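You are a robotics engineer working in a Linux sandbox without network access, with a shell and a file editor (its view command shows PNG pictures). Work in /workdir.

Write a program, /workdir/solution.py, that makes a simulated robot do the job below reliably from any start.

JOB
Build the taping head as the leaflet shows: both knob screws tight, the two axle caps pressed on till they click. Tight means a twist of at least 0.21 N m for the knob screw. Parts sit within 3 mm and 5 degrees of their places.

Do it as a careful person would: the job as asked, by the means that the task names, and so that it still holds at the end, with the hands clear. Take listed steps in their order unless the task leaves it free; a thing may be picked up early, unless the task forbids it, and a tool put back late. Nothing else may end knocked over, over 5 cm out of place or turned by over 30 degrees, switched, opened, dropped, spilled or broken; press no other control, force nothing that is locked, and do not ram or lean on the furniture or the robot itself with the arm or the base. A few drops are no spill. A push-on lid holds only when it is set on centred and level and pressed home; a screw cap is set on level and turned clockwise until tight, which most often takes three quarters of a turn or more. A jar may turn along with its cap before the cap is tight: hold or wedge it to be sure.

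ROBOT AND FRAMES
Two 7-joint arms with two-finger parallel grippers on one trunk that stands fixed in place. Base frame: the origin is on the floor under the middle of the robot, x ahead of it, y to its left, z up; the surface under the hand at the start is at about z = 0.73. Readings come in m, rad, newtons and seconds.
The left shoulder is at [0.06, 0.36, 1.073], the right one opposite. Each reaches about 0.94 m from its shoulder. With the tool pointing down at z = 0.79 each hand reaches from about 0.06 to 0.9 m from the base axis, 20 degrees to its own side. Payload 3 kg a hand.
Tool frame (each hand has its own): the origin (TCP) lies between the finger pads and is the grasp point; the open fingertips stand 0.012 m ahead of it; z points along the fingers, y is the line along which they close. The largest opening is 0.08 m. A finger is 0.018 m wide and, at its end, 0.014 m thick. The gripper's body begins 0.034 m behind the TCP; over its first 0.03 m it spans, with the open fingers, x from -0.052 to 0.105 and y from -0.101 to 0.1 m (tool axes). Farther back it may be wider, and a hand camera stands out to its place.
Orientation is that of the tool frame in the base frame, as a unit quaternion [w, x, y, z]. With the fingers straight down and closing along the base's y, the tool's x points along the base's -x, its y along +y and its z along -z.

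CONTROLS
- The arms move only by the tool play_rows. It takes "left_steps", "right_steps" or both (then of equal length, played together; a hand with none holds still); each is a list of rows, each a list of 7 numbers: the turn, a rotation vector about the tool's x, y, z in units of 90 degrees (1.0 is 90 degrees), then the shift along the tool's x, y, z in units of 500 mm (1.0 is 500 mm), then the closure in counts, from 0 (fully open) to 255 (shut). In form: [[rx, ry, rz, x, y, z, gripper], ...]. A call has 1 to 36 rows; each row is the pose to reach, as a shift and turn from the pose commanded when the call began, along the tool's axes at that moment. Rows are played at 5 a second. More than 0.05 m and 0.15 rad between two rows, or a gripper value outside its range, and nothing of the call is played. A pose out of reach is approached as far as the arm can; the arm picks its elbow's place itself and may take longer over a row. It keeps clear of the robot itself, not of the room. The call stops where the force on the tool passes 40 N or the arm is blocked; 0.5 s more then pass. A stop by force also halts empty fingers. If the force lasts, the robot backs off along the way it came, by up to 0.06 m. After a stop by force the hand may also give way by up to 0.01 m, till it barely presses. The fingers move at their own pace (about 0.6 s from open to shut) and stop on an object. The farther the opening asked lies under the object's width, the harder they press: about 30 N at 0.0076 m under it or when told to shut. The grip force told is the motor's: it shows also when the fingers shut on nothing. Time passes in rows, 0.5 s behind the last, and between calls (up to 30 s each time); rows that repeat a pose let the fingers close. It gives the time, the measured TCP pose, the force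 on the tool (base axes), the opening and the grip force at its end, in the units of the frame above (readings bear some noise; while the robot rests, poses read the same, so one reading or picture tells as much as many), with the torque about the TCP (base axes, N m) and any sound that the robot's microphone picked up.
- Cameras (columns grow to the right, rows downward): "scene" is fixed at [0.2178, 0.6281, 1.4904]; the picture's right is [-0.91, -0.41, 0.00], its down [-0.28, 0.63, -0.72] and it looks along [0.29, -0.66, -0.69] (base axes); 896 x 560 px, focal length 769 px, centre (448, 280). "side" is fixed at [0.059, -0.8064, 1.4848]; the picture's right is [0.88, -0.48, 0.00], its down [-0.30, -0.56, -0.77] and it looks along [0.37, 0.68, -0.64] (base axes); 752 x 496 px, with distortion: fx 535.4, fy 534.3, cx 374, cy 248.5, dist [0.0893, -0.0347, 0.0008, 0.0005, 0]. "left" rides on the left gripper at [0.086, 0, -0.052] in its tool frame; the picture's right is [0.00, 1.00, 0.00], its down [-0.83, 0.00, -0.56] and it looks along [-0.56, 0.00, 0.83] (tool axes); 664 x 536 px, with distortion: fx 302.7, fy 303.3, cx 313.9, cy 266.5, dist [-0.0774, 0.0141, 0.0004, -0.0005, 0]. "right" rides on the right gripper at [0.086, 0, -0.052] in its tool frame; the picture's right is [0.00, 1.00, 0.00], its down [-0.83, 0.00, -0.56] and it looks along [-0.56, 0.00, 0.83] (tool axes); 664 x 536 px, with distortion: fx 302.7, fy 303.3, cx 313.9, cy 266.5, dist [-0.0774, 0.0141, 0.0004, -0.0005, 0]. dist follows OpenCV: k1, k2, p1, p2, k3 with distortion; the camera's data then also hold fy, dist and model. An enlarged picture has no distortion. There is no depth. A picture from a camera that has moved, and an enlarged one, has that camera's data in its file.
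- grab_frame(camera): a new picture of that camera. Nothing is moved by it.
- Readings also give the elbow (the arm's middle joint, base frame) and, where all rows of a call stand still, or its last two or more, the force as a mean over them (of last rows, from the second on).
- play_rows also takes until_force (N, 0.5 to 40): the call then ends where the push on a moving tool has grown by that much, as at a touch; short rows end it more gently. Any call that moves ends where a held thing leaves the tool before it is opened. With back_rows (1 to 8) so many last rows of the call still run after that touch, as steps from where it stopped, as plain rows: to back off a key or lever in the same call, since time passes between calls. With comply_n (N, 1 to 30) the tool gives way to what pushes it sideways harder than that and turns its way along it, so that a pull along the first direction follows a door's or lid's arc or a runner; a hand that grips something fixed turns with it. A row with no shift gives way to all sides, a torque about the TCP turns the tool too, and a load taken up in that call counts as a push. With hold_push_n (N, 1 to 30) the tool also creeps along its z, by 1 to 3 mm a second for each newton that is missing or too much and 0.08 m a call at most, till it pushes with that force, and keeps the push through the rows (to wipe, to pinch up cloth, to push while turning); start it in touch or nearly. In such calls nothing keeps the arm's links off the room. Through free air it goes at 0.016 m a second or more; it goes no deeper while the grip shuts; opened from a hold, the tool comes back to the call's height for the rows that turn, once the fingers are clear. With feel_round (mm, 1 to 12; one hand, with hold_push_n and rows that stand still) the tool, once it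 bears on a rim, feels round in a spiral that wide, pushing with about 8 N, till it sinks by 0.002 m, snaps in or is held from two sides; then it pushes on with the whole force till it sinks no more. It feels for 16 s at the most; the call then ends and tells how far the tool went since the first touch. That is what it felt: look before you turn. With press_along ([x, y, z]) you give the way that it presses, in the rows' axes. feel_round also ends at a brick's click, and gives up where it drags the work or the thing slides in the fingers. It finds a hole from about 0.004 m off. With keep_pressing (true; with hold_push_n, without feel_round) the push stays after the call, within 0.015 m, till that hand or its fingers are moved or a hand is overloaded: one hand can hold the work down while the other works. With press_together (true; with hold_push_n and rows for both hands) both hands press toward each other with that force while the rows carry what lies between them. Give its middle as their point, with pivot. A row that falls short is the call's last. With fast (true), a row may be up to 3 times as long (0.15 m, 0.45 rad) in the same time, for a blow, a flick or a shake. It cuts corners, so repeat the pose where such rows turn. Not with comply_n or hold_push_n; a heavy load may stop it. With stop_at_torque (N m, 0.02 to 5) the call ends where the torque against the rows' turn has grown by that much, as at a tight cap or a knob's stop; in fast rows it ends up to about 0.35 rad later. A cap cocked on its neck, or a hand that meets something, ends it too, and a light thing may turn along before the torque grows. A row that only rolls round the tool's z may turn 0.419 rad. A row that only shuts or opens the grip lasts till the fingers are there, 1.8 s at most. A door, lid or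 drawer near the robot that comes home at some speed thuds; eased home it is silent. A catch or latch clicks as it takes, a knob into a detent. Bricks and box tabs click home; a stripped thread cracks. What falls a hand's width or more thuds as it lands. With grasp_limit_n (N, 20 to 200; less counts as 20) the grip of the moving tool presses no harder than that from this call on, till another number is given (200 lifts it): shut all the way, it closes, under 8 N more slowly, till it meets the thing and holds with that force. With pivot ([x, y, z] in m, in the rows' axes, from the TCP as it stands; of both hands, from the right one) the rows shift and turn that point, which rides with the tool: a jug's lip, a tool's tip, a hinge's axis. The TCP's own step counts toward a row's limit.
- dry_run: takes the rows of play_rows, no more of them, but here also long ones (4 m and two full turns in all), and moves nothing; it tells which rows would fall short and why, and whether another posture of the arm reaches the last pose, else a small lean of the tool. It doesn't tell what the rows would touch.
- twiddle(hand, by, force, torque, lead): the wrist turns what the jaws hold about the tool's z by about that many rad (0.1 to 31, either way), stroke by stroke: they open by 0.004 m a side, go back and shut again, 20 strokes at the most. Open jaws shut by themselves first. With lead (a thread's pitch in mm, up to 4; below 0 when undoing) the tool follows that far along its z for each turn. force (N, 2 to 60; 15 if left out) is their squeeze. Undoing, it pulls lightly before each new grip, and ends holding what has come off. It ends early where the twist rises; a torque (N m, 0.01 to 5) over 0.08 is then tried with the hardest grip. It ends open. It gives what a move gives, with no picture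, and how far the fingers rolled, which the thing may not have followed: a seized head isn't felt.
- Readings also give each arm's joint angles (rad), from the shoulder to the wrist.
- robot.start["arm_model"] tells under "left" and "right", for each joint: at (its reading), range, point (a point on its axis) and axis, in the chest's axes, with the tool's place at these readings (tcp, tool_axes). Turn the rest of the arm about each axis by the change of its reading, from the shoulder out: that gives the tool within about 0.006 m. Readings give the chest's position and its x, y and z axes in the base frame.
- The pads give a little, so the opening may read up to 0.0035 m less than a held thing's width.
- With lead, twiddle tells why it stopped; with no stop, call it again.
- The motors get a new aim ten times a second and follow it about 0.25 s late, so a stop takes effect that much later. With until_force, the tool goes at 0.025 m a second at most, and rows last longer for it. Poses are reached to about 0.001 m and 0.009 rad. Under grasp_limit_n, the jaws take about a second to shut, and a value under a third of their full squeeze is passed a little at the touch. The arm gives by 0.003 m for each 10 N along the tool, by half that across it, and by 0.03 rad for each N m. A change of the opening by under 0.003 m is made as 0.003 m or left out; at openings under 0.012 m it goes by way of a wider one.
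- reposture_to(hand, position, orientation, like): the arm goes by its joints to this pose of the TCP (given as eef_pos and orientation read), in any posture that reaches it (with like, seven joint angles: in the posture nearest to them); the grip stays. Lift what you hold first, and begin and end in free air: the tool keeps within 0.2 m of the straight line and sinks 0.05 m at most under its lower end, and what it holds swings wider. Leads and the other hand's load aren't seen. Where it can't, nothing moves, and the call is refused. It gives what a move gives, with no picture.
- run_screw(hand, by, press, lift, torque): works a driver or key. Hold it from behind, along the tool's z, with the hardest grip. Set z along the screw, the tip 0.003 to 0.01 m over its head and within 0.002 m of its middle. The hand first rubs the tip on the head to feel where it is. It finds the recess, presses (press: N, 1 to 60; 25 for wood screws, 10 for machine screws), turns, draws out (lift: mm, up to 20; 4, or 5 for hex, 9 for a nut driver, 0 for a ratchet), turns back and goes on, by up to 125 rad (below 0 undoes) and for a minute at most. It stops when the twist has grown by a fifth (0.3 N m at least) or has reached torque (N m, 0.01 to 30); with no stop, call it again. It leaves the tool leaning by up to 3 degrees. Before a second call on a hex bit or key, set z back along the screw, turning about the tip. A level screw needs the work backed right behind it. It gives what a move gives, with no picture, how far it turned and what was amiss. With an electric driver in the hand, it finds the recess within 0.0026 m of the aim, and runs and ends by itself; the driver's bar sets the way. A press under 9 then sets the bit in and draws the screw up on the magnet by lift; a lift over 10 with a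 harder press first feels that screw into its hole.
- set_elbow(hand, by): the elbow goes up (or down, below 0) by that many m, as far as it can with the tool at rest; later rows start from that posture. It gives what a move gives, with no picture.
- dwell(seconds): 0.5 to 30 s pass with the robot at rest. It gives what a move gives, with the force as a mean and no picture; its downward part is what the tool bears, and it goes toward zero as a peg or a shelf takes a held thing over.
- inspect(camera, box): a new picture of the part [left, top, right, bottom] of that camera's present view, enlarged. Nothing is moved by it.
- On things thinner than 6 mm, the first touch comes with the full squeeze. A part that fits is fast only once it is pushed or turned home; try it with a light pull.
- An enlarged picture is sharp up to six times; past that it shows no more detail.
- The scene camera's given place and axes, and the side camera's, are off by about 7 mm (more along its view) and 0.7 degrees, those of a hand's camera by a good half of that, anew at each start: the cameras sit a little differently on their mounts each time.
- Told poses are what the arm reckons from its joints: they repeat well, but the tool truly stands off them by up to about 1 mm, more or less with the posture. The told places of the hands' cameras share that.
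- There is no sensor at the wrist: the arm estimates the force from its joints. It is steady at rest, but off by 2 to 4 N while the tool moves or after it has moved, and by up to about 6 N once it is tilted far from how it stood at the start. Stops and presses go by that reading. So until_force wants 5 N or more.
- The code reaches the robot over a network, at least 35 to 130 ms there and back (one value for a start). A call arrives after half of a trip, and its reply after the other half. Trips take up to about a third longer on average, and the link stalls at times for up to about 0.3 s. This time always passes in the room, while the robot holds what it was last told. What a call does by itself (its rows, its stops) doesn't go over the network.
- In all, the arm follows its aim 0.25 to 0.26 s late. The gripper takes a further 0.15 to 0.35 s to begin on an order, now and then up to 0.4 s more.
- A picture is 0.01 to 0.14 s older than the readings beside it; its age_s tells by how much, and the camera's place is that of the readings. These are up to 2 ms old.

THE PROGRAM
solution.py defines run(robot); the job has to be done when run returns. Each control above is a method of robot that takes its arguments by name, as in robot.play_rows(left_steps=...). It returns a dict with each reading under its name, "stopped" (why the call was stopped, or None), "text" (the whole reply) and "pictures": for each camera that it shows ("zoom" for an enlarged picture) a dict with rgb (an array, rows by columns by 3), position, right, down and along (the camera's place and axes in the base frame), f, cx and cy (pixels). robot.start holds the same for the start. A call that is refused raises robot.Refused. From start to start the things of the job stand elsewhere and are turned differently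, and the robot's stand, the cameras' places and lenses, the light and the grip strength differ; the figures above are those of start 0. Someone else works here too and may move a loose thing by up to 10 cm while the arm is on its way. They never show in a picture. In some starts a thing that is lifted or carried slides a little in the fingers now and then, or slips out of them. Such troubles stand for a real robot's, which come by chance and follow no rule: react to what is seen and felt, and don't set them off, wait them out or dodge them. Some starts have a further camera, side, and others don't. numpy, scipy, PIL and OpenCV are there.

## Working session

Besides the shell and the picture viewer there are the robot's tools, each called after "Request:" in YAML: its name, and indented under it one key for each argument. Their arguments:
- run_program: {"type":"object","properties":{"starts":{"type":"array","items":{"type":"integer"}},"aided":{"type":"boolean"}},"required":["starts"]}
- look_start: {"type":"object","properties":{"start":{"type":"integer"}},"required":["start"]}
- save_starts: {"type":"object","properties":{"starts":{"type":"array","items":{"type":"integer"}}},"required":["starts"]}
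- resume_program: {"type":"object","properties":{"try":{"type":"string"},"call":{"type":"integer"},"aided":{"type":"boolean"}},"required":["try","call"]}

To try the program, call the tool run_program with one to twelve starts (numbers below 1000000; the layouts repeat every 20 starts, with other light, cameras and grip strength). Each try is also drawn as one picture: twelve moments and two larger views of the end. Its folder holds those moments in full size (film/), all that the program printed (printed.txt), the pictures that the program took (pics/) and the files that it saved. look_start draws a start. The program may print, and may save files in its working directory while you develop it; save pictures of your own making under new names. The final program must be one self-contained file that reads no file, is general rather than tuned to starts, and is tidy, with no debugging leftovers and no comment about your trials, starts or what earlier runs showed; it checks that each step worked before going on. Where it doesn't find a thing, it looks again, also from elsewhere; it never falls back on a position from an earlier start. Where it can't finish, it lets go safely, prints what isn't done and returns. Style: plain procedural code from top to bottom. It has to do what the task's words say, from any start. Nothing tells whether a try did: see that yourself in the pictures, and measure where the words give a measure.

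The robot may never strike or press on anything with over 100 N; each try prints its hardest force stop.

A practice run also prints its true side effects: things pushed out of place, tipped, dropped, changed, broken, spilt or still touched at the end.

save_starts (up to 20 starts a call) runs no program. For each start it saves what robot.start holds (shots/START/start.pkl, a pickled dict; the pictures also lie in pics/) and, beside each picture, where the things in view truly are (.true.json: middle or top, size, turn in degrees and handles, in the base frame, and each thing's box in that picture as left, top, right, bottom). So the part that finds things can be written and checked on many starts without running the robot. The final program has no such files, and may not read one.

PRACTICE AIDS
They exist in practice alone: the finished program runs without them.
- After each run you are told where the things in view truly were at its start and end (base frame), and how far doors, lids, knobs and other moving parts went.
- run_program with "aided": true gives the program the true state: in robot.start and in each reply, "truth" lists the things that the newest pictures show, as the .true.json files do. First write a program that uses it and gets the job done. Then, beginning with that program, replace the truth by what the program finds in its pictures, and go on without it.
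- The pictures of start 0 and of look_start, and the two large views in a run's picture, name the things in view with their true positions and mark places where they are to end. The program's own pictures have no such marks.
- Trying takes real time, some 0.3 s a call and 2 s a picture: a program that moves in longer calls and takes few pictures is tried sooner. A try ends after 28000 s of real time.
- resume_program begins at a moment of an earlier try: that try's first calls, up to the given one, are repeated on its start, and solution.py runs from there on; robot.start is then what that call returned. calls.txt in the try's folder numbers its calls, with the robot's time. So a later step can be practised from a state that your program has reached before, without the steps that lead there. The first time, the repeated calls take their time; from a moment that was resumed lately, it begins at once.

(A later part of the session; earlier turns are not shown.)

```bash
cd /workdir; wc -l src/*.py; cat src/60_handle.py
```

```text
  286 src/10_base.py
  190 src/20_vision.py
  233 src/25_find.py
  258 src/30_motion.py
  265 src/40_plan.py
  192 src/50_search.py
  281 src/60_handle.py
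  145 src/70_job.py
 1850 total


# ---------------------------------------------------------------- handling

def rise(robot, hand):
    """Lifts the hand straight up; an arm too folded or too stretched for that takes it up at a slant."""
    start = ARMS[hand]["tool"]
    top = aloft(start, boxes_of(hand))
    if fell_short(play(robot, hand, between(start, top, 0.012), rest=3)) and off_by(hand, top) > 0.01:
        out = (start[:3, 3] - SHOULDER[hand]) * [1, 1, 0]
        move(robot, hand, pose(0.05 * np.sign(0.5 - norm(out)) * unit(out)) @ top, rest=3)


def let_go(robot, hand):
    """Opens the jaws and lifts the hand clear."""
    arm = ARMS[hand]
    opening = arm["opening"]
    if arm["held"]:
        opening = max(opening, opening_for(arm["held"]["kind"], arm["grip"]))
    arm["held"] = None
    set_jaws(robot, hand, opening)
    rise(robot, hand)


def holds(hand):
    """Whether the thing that was taken still keeps the jaws apart."""
    arm = ARMS[hand]
    return bool(arm["held"]) and arm["opening"] > 0.005


def grasp(robot, hand, thing, grip):
    """Lowers the open jaws round a thing and shuts them. Tells whether they hold it."""
    arm = ARMS[hand]
    move(robot, hand, aloft(thing["T"] @ grip, boxes_of(hand), skin_of(thing)[:, 2].max() + 0.006), rest=1)
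    feel(robot, hand, thing["T"] @ grip, rest=1)
    if off_by(hand, thing["T"] @ grip) > 0.003:
        return False
    grip = inv(thing["T"]) @ arm["tool"]
    set_jaws(robot, hand, 0)
    centre = carry(inv(grip), np.array(HOLDS[thing["kind"]][0]) * MM)
    arm["held"], arm["grip"] = thing, grip @ pose([0, centre[1], 0])
    excess = arm["opening"] + JAW_PLAY - opening_for(thing["kind"], arm["grip"])
    return holds(hand) and excess < 0.007 and (excess > -0.007 or not upright(thing["T"]))


def take(robot, hand, thing, grip):
    """Takes a thing by the planned grip and lifts it. Tells whether it is in the hand."""
    tool = thing["T"] @ grip
    set_jaws(robot, hand, opening_for(thing["kind"], grip))
    if not hover(robot, hand, tool):
        return False
    lost = gone([look(robot, hand)], middle(thing), 0.25)
    if not lost and is_there(robot, hand, thing):
        over = aloft(thing["T"] @ grip, boxes_of(hand), skin_of(thing)[:, 2].max() + 0.01)
        stopped = move(robot, hand, over, rest=3)["stopped"]
        view = look(robot, hand, skin_of(thing))
        in_place = measure_thing(view, thing, 2) or not shows(view, thing)
        if in_place and not stopped and grasp(robot, hand, thing, grip):
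            rise(robot, hand)
            if holds(hand):
                return True
        let_go(robot, hand)
    look_for(robot, lost or [thing])
    if thing.get("sure") and not lost:
        MISSES.append((hand, tool))
    return False


def best_seat(robot, hand, base, seats):
    """The seat, turned as suits the arm, at which the held thing can be put down."""
    arm = ARMS[hand]
    make_room(robot, hand)
    points = obstacles(without(arm["held"]))
    choices = rated(arm["held"]["kind"], [base @ seat for seat in seats], arm["grip"], points)[hand] if seats else []
    for _ in range(12):
        if not choices:
            break
        if in_reach(robot, hand, visit(arm["held"]["kind"], choices[0][1], arm["grip"])):
            return inv(base) @ choices[0][1]
        choices = unlike(choices)
    return None


def sight(robot, hand, seat, grip):
    """Measures the head with the empty hand from where the plate, which hides it, is to be put on."""
    if travel(robot, hand, raised(head()["T"] @ seat @ grip, 0.07)) and is_there(robot, hand, head()):
        move(robot, hand, raised(head()["T"] @ seat @ grip, 0.05), rest=3)
        if is_there(robot, hand, head()):
            return True
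    look_for(robot, [head()])
    return False


def line_up(robot, hand, host, seat):
    """Brings the held thing to just over its seat, measuring both on the way. Gives the goal, or None.

    A host that does not show from here is looked at with the other hand, which then does for the next try.
    """
    arm, thing = ARMS[hand], ARMS[hand]["held"]
    goal = host["T"] @ seat if host else seat
    if not hover(robot, hand, goal @ arm["grip"]):
        return None
    mouth = TABLE_Z + MM * {"head": PIN_TOP, "block": BLOCK_TOP, None: 6}[host and host["kind"]]
    just_seen = host and host.pop("sure", False)
    for margin in (0.009, 0.004):
        if not holds(hand):
            return None
        measure_grip(robot, hand)
        if host and thing["kind"] != "plate":
            if not is_there(robot, hand, host) and not just_seen:
                rise(robot, hand)
                look_for(robot, [host])
                return None
            goal = host["T"] @ seat
        lowest_point = carry(goal, MODELS[thing["kind"]]["skin"])[:, 2].min()
        over = goal @ pose((mouth + margin - lowest_point) * goal[2, :3]) @ arm["grip"]
        if is_blocked(move(robot, hand, over, rest=3)):
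            rise(robot, hand)
            return None
    return goal if holds(hand) and off_by(hand, over) < 0.004 else None


def relative(places, host):
    return [inv(host["T"]) @ place for place in places] if host else places


def lower(robot, hand, goal, hole):
    """Lowers the held thing to the goal, feeling round for the hole if it meets a rim. Tells whether it is there."""
    arm, thing = ARMS[hand], ARMS[hand]["held"]
    out_of_reach = fell_short(feel(robot, hand, goal @ arm["grip"], rest=1))
    for attempt in range(3):
        short = thing["T"][2, 3] - goal[2, 3]
        if not hole or not holds(hand) or out_of_reach or short < 0.003:
            break
        if attempt == 0:
            feel(robot, hand, raised(arm["tool"], -short), 12, rest=1)
        else:
            play(robot, hand, [arm["tool"]], rest=9, hold_push_n=12, feel_round=3,
                 press_along=(-UP @ arm["tool"][:3, :3]).tolist())
    return holds(hand) and thing["T"][2, 3] < goal[2, 3] + (0.003 if hole else 0.015)


def put(robot, hand, host, seats):
    """Brings the held thing to one of the seats, on the host or else on the table. Gives its pose, or None."""
    for _ in range(3):
        seat = best_seat(robot, hand, host["T"] if host else np.eye(4), seats) if holds(hand) else None
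        if seat is None:
            break
        goal = line_up(robot, hand, host, seat)
        if goal is None:
            continue
        if lower(robot, hand, goal, bool(host)):
            return goal
        if holds(hand):
            rise(robot, hand)
            if host and ARMS[hand]["held"]["kind"] == "plate":
                look_for(robot, [host])
    return None


def leave(robot, hand, place):
    """Lets the held thing go at its place, or after it has slipped out, and sees where it is."""
    thing = ARMS[hand]["held"]
    let_go(robot, hand)
    if place is not None:
        thing["T"] = place
    if place is None or abs(tilt_of(place) - as_it_rests(thing)) > 3 or not is_there(robot, hand, thing, 8):
        look_for(robot, [thing])


def set_aside(robot, hand):
    """Puts down what the hand holds, wherever there is room; if the arm can get nowhere, right where it is."""
    thing, place = ARMS[hand]["held"], None
    for block in things("block") if thing["kind"] == "screw" else []:
        place = put(robot, hand, block, relative(block_holes(), block))
    for tilt, *_ in sorted(RESTS[thing["kind"]], key=lambda rest: abs(rest[0] - tilt_of(thing["T"]))):
        if place is None and holds(hand):
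            place = put(robot, hand, None, free_places(thing, tilt))
    if place is None and holds(hand):
        feel(robot, hand, raised(ARMS[hand]["tool"], TABLE_Z - skin_of(thing)[:, 2].min()))
    leave(robot, hand, place)


def approach(robot, ways, opening, points):
    """Brings a hand to over the start of the easiest of these ways of the tool. Gives hand and way, or None."""
    boxes = hand_boxes(opening)
    rooms = [max(room_cost(tool, boxes, points) for tool in way) for way in ways]
    choices = [(room + arm_cost(hand, way).max(), hand, way) for room, way in zip(rooms, ways) for hand in HANDS
               if room < np.inf and lowest(way, boxes).min() > TABLE_Z + MM]
    for _, hand, way in sorted(choices, key=lambda choice: choice[0])[:12]:
        make_room(robot, hand)
        set_jaws(robot, hand, opening)
        above = raised(way[0], 0.02)
        if in_reach(robot, hand, [above, way[0], way[len(way) // 2], way[-1]]) and hover(robot, hand, way[0]):
            move(robot, hand, above, rest=2)
            return hand, way
    return None


def rake(robot, thing):
    """Draws a part that lies where it cannot be taken toward free room, with the shut fingertips on its back.

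    Tells whether that could be tried.
    """
    if thing.get("strokes") == 6 or (thing["kind"] == "screw" and upright(thing["T"])):
        return False
    thing["strokes"] = thing.get("strokes", 0) + 1
    body, easel = skin_of(thing), things("easel")[0]
    easel["T"] = easel["T"] @ pose([0, 0, np.clip(carry(inv(easel["T"]), body)[:, 2].min(), -0.015, 0)])
    points = np.vstack([skin_of(other) for other in without(thing)])
    back, nearest = body[body[:, 2] > body[:, 2].max() - 0.002].mean(0), cKDTree(points)
    tools = [pose(back, pointing(yaw * DEG, -side * tilt * DEG)) @ pose([-side * 0.009, 0, -0.012])
             for side, yaw, tilt in itertools.product((1, -1), range(0, 360, 20), (10, 20, 30, 40))]
    for away in sorted(circle(1, 0, sides=12), key=lambda way: -nearest.query(body + 0.02 * way)[0].min())[:4]:
        stroke = np.array([pose(share * (0.036 * away - 0.008 * UP)) for share in (0, 0.5, 1)])
        plan = approach(robot, [stroke @ tool for tool in tools if tool[:3, 2] @ away < 0.02], 0, points)
        if plan:
            hand, way = plan
            touch = feel(robot, hand, raised(way[0], -0.011), 6)
            if touch["stopped"] and not is_blocked(touch):
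                tool = ARMS[hand]["tool"]
                play(robot, hand, between(tool, pose(0.036 * away) @ tool, 0.002), hold_push_n=8,
                     press_along=(-UP @ tool[:3, :3]).tolist())
            rise(robot, hand)
            look_for(robot, [thing])
            return True
    return False


def steer_head(robot, ways, opening):
    """Takes hold of the head, leads it along the easiest of these ways of the tool, and sees where it is then."""
    plan = approach(robot, ways, opening, obstacles(without(head())))
    if not plan:
        return
    hand, way = plan
    if not feel(robot, hand, way[0], rest=1)["stopped"]:
        set_jaws(robot, hand, 0)
        play(robot, hand, list(way), rest=2)
        set_jaws(robot, hand, opening)
        head()["T"] = way[-1] @ inv(way[0]) @ head()["T"]
    rise(robot, hand)
    if not is_there(robot, hand, head(), 8):
        look_for(robot, [head()])


def tip_frame(robot):
    """Tips the frame by a pin, to each side in turn, so that a part that has fallen in slides off the deck.

    Tells whether that could be tried.
    """
    if not things("head") or is_covered() or any(map(holds, HANDS)) or head().get("tips") == 6:
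        return False
    head()["tips"] = head().get("tips", 0) + 1
    pin, side = (CHUTE_PINS[1], 1) if head()["tips"] % 2 else (GUIDE_PINS[1], -1)
    edge = head()["T"] @ pose([0, side * 0.063, 0.002])
    angles = [*range(0, 27, 3), *[27] * 8, *range(24, -1, -3)]
    arc = np.array([edge @ pose(rotation=turn("x", -side * a * DEG)) @ inv(edge) for a in angles])
    holds_on_pin = [pose(np.array([*pin, PIN_TOP - 2]) * MM, pointing(yaw * DEG)) for yaw in (90, -90)]
    steer_head(robot, [arc @ head()["T"] @ hold for hold in holds_on_pin], 0.02)
    return True


def shift_head(robot, thing):
    """Lifts the head, once a screw holds its plate, a little away from a part that it shuts in.

    Tells whether that could be tried; it is done once at the most.
    """
    if len(things("screw")) == KIT["screw"] or head().get("shifted"):
        return False
    neighbours, beyond = obstacles(without(head())), obstacles(without(head(), thing))
    shifts = [shift for shift in circle(0.028, 0, sides=12)
              if clearance(pose(shift) @ head()["T"], MODELS["head"]["box"], neighbours) > 0.005]
    costs = [cost_to_take(thing, np.vstack([beyond, skin_of(head()) + shift])) for shift in shifts]
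    if min(costs, default=np.inf) == np.inf:
        return False
    head()["shifted"] = True
    hop = [(0, 0), (0, 4), (0, 8), (0.3, 8), (0.7, 8), (1, 8), (1, 6), (1, 3), (1, 0)]
    track = np.array([pose(share * shifts[np.argmin(costs)] + height * MM * UP) for share, height in hop])
    holds_on_handle = [pose(np.array([*HANDLE, PLATE_TOP + 20]) * MM, pointing(yaw * DEG)) for yaw in (0, 180)]
    steer_head(robot, [track @ head()["T"] @ hold for hold in holds_on_handle], 0.03)
    return True
```

```bash
cd /workdir; cat src/70_job.py
```

```text
# ----------------------------------------------------------------- the job

# The leaflet's steps: the part, its seat on the frame, and how far over that the hand stops.
STEPS = [("lower bush", (*PRESS_PIN, 12.7), 42), ("press", (*PRESS_PIN, 17.7), 1),
         ("upper bush", (*PRESS_PIN, 61.7), 3), *[("guide", (*pin, 12.7), 1) for pin in GUIDE_PINS],
         ("wiper", (*WIPER_PIN, 12.7), 1), ("chute", (-2, -46, 12.3), 1),
         *[("sleeve", (*post, 12.5), 1) for post in POSTS], ("plate", (0, 0, 80.3), 0.5),
         *[("screw", (*post, 73.4), 4) for post in POSTS],
         *[("cap", (*pin, 86), 4) for pin in (PRESS_PIN, WIPER_PIN)]]
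TORQUE, LEAST_TORQUE, PITCH = 0.34, 0.28, 1.25


def turn_in(robot, hand, angle, torques):
    """Turns the screw by the angle, once for each torque. Tells whether the twist came up."""
    for torque in torques:
        why = read_arms(robot.twiddle(hand=hand, by=angle, torque=torque, lead=PITCH))["stopped"] or ""
        slipped = re.search(r"about ([0-9.]+) N m", why)
        if "torque asked for" in why or (slipped and float(slipped[1]) >= LEAST_TORQUE):
            return True
    return False


def tighten(robot, hand):
    """Turns the screw in until the twist comes up, and then follows that up. Tells whether it is tight."""
    if not turn_in(robot, hand, 31, [TORQUE] * 3) and not turn_in(robot, hand, 4, [LEAST_TORQUE] * 3):
        return False
    turn_in(robot, hand, 2, [TORQUE] * 3)
    return True


def click_on(robot, hand):
    """Presses the cap down. Tells whether it was heard to snap on."""
    feel(robot, hand, raised(ARMS[hand]["tool"], -0.014), 28)
    return any("snap" in sound or "click" in sound for sound in SOUNDS)


FASTENERS = {"screw": tighten, "cap": click_on}


def gap_over(robot, hand, thing, seat):
    """How far over its seat the picture shows the part, or None if it is not there."""
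    thing["T"] = head()["T"] @ seat
    is_there(robot, hand, head())
    thing["T"] = place = head()["T"] @ seat
    heights = np.arange(0, (PIN_TOP + 4) * MM - seat[2, 3], 0.004)
    for some in (heights[:1], heights):
        view = look(robot, hand, np.vstack([skin_of(thing), skin_of(thing) + some[-1] * UP]))
        T, share = clearest(fit(thing["kind"], raised(place, height), [view], (0.7, 0.7, 3, 0.5, 0.5, 1), 2.5,
                                without(thing)) for height in some)
        if share > (0.8 if some is not heights else 0.6):
            return T[2, 3] - place[2, 3]
    return None


def finish(robot, hand, thing, grip, seat, stop):
    """Fastens a part that has been lowered on to the head, lets go and checks it. Tells whether it is on."""
    kind = thing["kind"]
    seat = seat @ pose(rotation=turn("z", heading((inv(head()["T"]) @ thing["T"])[:, 0]) * (kind in ROUND)))
    fast = kind not in FASTENERS
    for _ in range(3):
        if holds(hand) and kind in FASTENERS:
            fast = FASTENERS[kind](robot, hand)
        let_go(robot, hand)
        gap = gap_over(robot, hand, thing, seat)
        if gap is None:
            return False
        if fast and gap < max(0.002, stop - 0.004):
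            return True
        thing["T"] = head()["T"] @ raised(seat, gap)
        grip = aloft(grip, hand_boxes(FULL_OPENING)[[0, 3]], HOLDS[kind][1] * MM)
        set_jaws(robot, hand, opening_for(kind, grip))
        if grasp(robot, hand, thing, grip) and kind not in FASTENERS:
            feel(robot, hand, head()["T"] @ raised(seat, stop) @ ARMS[hand]["grip"], 20)
    let_go(robot, hand)
    raise Trouble(f"the {NAMES[kind]} does not go home")


def fit_part(robot, kind, place, stop):
    """One step of the leaflet."""
    seat = pose(np.array(place) * MM)
    for _ in range(10):
        thing, hand, tool, goals, host = next_move(robot, kind, raised(seat, stop * MM))
        grip, seats = inv(thing["T"]) @ tool, relative(goals, host)
        if kind == "plate" and host and not sight(robot, hand, seat, grip):
            continue
        if not take(robot, hand, thing, grip):
            continue
        SOUNDS.clear()
        place = put(robot, hand, host, seats)
        over_seat = host is head() and norm((inv(head()["T"] @ seat) @ thing["T"])[:2, 3]) < 0.01
        if place is None and holds(hand):
            set_aside(robot, hand)
        elif not over_seat:
            leave(robot, hand, place)
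        elif finish(robot, hand, thing, grip, seat, stop * MM):
            MODELS["head"] = joined(MODELS["head"], MODELS[kind], seat[:3, 3])
            THINGS[:] = without(thing)
            for other in THINGS:
                other["sure"] = False
            return
        else:
            look_for(robot, [thing])
    raise Trouble(f"the {NAMES[kind]} could not be fitted")


def fetch_early(robot):
    """Moves away the small parts that would be shut in once the head has been built up."""
    built = MODELS["frame"]
    for kind, place, _ in STEPS:
        built = joined(built, MODELS[kind], np.array(place) * MM)
    with_margin = carry(head()["T"], built["skin"] * [1.06, 1.11, 1])
    points = np.vstack([with_margin, obstacles(things("easel") + things("block"))])
    for thing in things("cap") + things("screw"):
        if not (thing["kind"] == "screw" and upright(thing["T"])) and cost_to_take(thing, points) > 4:
            plan = choose(robot, [thing], free_places(thing, as_it_rests(thing)))
            if plan and take(robot, plan[1], thing, inv(thing["T"]) @ plan[2]):
                set_aside(robot, plan[1])


def withdraw(robot, hand):
    """Gets the hand empty and out of the way."""
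    try:
        if holds(hand):
            set_aside(robot, hand)
        park(robot, hand)
    except (Trouble, robot.Refused) as trouble:
        print(f"The {hand} hand is not clear: {trouble}")


def run(robot):
    set_up(robot)
    done = 0
    try:
        take_stock(robot)
        for step in STEPS:
            fetch_early(robot)
            fit_part(robot, *step)
            done += 1
    except (Trouble, robot.Refused) as trouble:
        print(f"Stopped: {trouble}.")
        print("Not fitted:", ", ".join(NAMES[kind] for kind, _, _ in STEPS[done:]))
    for hand in HANDS:
        withdraw(robot, hand)
```

```bash
cd /workdir; cat src/30_motion.py
```

```text
# ------------------------------------------------------------------ motion

SHOULDER = {"left": np.array([0.06, 0.36, 1.073]), "right": np.array([0.06, -0.36, 1.073])}
SIDE = {"left": 1, "right": -1}
OTHER = {"left": "right", "right": "left"}
PARKED = {hand: pose([0.34, SIDE[hand] * 0.66, 1.04], pointing(0)) for hand in HANDS}
FULL_OPENING = 0.08
CLEAR_Z = TABLE_Z + 0.13
# Balls that fill the forearm: share of the way from the wrist to the elbow, offset along the wrist's axis, radius.
FOREARM = np.array([(0, 0, 0.06), (0, 0.08, 0.06), (0.18, 0.085, 0.04), (0.35, 0.07, 0.04), (0.55, 0, 0.06)])
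CORNERS = np.array(list(itertools.product((0, 1), repeat=3)))


def read_arms(reply):
    for hand, arm in ARMS.items():
        w, x, y, z = reply[hand + "_orientation"]
        arm["told"] = pose(reply[hand + "_eef_pos"], Rotation.from_quat([x, y, z, w]).as_matrix())
        arm["tool"] = arm["told"] @ arm["trim"]
        arm["opening"] = reply[hand + "_finger_gap"]
        arm["elbow"], arm["roll"] = np.array(reply[hand + "_elbow"]), reply[hand + "_joint angles"][6]
    SOUNDS.extend(re.findall(r"heard: (.*)", reply.get("text", "")))
    follow()
    return reply


def set_up(robot):
    for state in (ARMS, THINGS, SOUNDS, MISSES):
        state.clear()
    MODELS["head"] = MODELS["frame"]
    for hand in HANDS:
        picture = robot.start["pictures"][hand]
        ARMS[hand] = {"closure": 0, "mount": CAMERA_ON_TOOL, "held": None, "trim": np.eye(4),
                      "K": intrinsics(picture), "dist": np.asarray(picture.get("dist", np.zeros(5)), float),
                      "size": np.array(picture["rgb"].shape[1::-1])}
    read_arms(robot.start)


def mid_yaw(hand, position):
    """Yaw of the tool at which the wrist stands in the middle of its range."""
    return heading(position - SHOULDER[hand]) - SIDE[hand] * 45 * DEG


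def yaw_of(hand, T):
    """The tool's yaw, counted the way that the wrist can turn."""
    centre = mid_yaw(hand, T[..., :3, 3])
    return centre + wrap(heading(T[..., :2, 1]) - np.pi / 2 - centre)


def wrist(hand, T):
    """Where the forearm ends with the tool at T: behind the tool, and off its axis toward the shoulder."""
    axis = T[..., :3, 2]
    out = T[..., :3, 3] - 0.207 * axis - SHOULDER[hand]
    return SHOULDER[hand] + out - 0.088 * unit(out - (out * axis).sum(-1, keepdims=True) * axis)


def distance_to(thing, points):
    """How far the points are from the box that encloses a thing."""
    (low, high), local = MODELS[thing["kind"]]["box"][0], carry(inv(thing["T"]), points)
    return norm(local - np.clip(local, low, high))


def forearm_room(hand, T):
    """How far the wrist and the forearm stay from the easel, which is tall enough to meet them in any posture."""
    end, room = wrist(hand, T), np.inf
    for easel, (back, girth) in itertools.product(things("easel"), ((0, 0.15), (0.15, 0.09))):
        room = np.minimum(room, distance_to(easel, end + back * unit(SHOULDER[hand] - end)) - girth)
    return room


def boxes_round(opening, kind, grip):
    """The boxes that enclose a hand and a thing in it."""
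    load = carry(inv(grip), MODELS[kind]["skin"])
    return np.concatenate([hand_boxes(opening), [[load.min(0), load.max(0)]]])


def boxes_of(hand):
    """The boxes that enclose the hand as it is, with what it holds."""
    arm = ARMS[hand]
    return boxes_round(arm["opening"], arm["held"]["kind"], arm["grip"]) if arm["held"] else hand_boxes(arm["opening"])


def lowest(T, boxes):
    corners = (boxes[:, :1] + CORNERS * (boxes[:, 1:] - boxes[:, :1])).reshape(-1, 3)
    return (T[..., 2, :3] @ corners.T).min(-1) + T[..., 2, 3]


def aloft(T, boxes, level=CLEAR_Z):
    """The pose over T at which all the boxes are above the level."""
    return raised(T, max(0, level - lowest(T, boxes)))


def obstacles(some):
    """Points on these things; the easel, which is less well known, is made larger."""
    points = [np.zeros((0, 3))]
    for thing in some:
        if thing["kind"] == "easel":
            points.append(carry(thing["T"], MODELS["easel"]["skin"] * [1.06, 1.08, 1] + [0, 0, 0.015]))
        else:
            points.append(skin_of(thing))
    return np.vstack(points)


def forearm_gap(hand, T):
    """How far wrist and forearm, in their present posture, would stay from everything with the tool shifted to T."""
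    arm = ARMS[hand]
    axes = arm["tool"] @ pose([0, 0, -0.207], turn("z", SIDE[hand] * arm["roll"]))
    end, aside = carry(axes, [0.088, 0, 0]), -SIDE[hand] * axes[:3, 1]
    centres = end + FOREARM[:, :1] * (arm["elbow"] - end) + FOREARM[:, 1:2] * aside + (T - arm["tool"])[:3, 3]
    nearest = cKDTree(obstacles(without(arm["held"]))).query(centres)[0]
    return (np.minimum(nearest, centres[:, 2] - TABLE_Z) - FOREARM[:, 2]).min()


def clearance(T, boxes, points, enough=0.02):
    """Distance between boxes in the frame T and the nearest of the points."""
    local = carry(inv(T), points)
    local = local[((local > boxes.min((0, 1)) - enough) & (local < boxes.max((0, 1)) + enough)).all(1)]
    outside = np.maximum(np.maximum(boxes[:, :1] - local, local - boxes[:, 1:]), 0)
    return norm(outside).min(initial=enough)


def between(A, B, step=0.03, angle=0.11):
    """Poses along the straight way from A to B, without A."""
    x = untwist(inv(A) @ B)
    n = int(max(norm(x[:3]) / step, norm(x[3:]) / angle)) + 1
    return [A @ twist(x * (i + 1) / n) for i in range(n)]


def swing(hand, A, B):
    """Poses from A to B that turn the wrist within its range and keep off the shoulder."""
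    yaws = yaw_of(hand, A), yaw_of(hand, B)
    plain = [pose(rotation=turn("z", -yaw) @ T[:3, :3]) for yaw, T in zip(yaws, (A, B))]
    nod = untwist(inv(plain[0]) @ plain[1])
    radii = [norm((T[:3, 3] - SHOULDER[hand])[:2]) for T in (A, B)]
    n = int(max(norm(B[:3, 3] - A[:3, 3]) / 0.035, np.hypot(yaws[1] - yaws[0], norm(nod)) / 0.105)) + 1
    poses = []
    for t in np.arange(1, n + 1) / n:
        position = (1 - t) * A[:3, 3] + t * B[:3, 3]
        out = (position - SHOULDER[hand])[:2]
        least = min(0.38, (1 - t) * radii[0] + t * radii[1])
        position[:2] += unit(out) * max(0, least - norm(out))
        poses.append(pose(position, turn("z", (1 - t) * yaws[0] + t * yaws[1])) @ plain[0] @ twist(t * nod))
    return poses


def rows_for(hand, poses):
    """Rows for these poses; a turn runs on past the half circle."""
    back, rows, last = inv(ARMS[hand]["tool"]), [], np.zeros(3)
    for T in poses:
        x = untwist(back @ T)
        last = min(x[3:], x[3:] - 2 * np.pi * unit(x[3:]), key=lambda turned: norm(turned - last))
        rows.append([*map(float, last / (np.pi / 2)), *map(float, x[:3] / 0.5), ARMS[hand]["closure"]])
    return rows


def in_reach(robot, hand, stops):
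    """Whether the arm can follow a way through these poses."""
    poses = []
    for A, B in zip([ARMS[hand]["tool"]] + stops, stops):
        poses += swing(hand, A, B)[::-6][::-1]
    try:
        return "every row is in reach" in robot.dry_run(**{hand + "_steps": rows_for(hand, poses)})["text"]
    except robot.Refused:
        return False


def off_by(hand, T):
    """How far the tool is from a pose; a radian counts as 0.15 m."""
    x = untwist(inv(T) @ ARMS[hand]["tool"])
    return max(norm(x[:3]), 0.15 * norm(x[3:]))


def fell_short(reply):
    return "out of reach" in reply["text"]


def is_blocked(reply):
    return "blocked" in (reply["stopped"] or "")


def play(robot, hand, poses, rest=0, **options):
    """Moves the hand through the poses, until it is stopped or falls short. Gives the last reply."""
    calls, first = [[]], ARMS[hand]["tool"]
    for T in [T for A, B in zip([first] + poses, poses) for T in between(A, B, 0.045)]:
        if len(calls[-1]) == 32 or norm(untwist(inv(first) @ T)[3:]) > 2.4:
            first = calls[-1][-1]
            calls.append([])
        calls[-1].append(T)
    calls[-1] += [calls[-1][-1]] * rest
    for call in calls:
        reply = read_arms(robot.play_rows(**{hand + "_steps": rows_for(hand, call)}, **options))
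        if reply["stopped"] or off_by(hand, call[-1]) > 0.007:
            break
    if is_blocked(reply) or (fell_short(reply) and off_by(hand, poses[-1]) > 0.003):
        MISSES.append((hand, poses[-1]))
    return reply


def move(robot, hand, T, rest=0):
    """A short, straight move through free air."""
    return play(robot, hand, between(ARMS[hand]["tool"], T, 0.02), rest)


def feel(robot, hand, T, force=10, rest=0):
    """A slow, straight move that ends at a touch."""
    return play(robot, hand, between(ARMS[hand]["tool"], T, 0.003, 0.03), rest, until_force=force)


def set_jaws(robot, hand, opening, **options):
    ARMS[hand]["closure"] = int(round(255 * (1 - np.clip(opening / FULL_OPENING, 0, 1))))
    return play(robot, hand, [ARMS[hand]["tool"]], **options)


def travel(robot, hand, target):
    """Takes the hand up, over everything, and down to the target. Tells whether it got there."""
    start, boxes = ARMS[hand]["tool"], boxes_of(hand)
    points = obstacles(without(ARMS[hand]["held"]))
    for level in CLEAR_Z + np.arange(0, 0.25, 0.04):
        up, over = aloft(start, boxes, level), aloft(target, boxes, level)
        way = swing(hand, up, over)
        if all(clearance(T, boxes, points) > 0.012 and forearm_room(hand, T) > 0 for T in way[:-1]):
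            break
    if not in_reach(robot, hand, [up, over, target]):
        MISSES.append((hand, target))
        return False
    climb = between(start, up) + [up] if up[2, 3] > start[2, 3] else []
    sink = [over] + between(over, target) if over[2, 3] > target[2, 3] else []
    if play(robot, hand, climb + way + sink, rest=3)["stopped"] and off_by(hand, target) > 0.007:
        MISSES.append((hand, target))
        move(robot, hand, raised(ARMS[hand]["tool"], 0.03))
    return off_by(hand, target) < 0.007


def hover(robot, hand, T):
    """Takes the hand to over T. Tells whether the arm has room to go down there; the elbow is raised if that helps."""
    if travel(robot, hand, aloft(T, boxes_of(hand))):
        if forearm_gap(hand, T) < 0.04:
            read_arms(robot.set_elbow(hand=hand, by=0.3))
        if forearm_gap(hand, T) > 0.005:
            return True
    MISSES.append((hand, T))
    return False


def is_parked(hand):
    return off_by(hand, PARKED[hand]) < 0.03


def park(robot, hand):
    if not is_parked(hand) and not travel(robot, hand, PARKED[hand]):
        move(robot, hand, aloft(ARMS[hand]["tool"], boxes_of(hand), CLEAR_Z + 0.14))
        read_arms(robot.reposture_to(hand=hand, position=PARKED[hand][:3, 3].tolist(), orientation=[0, 0, 1, 0]))


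def make_room(robot, hand):
    """Takes the other hand out of this one's way."""
    park(robot, OTHER[hand])
```

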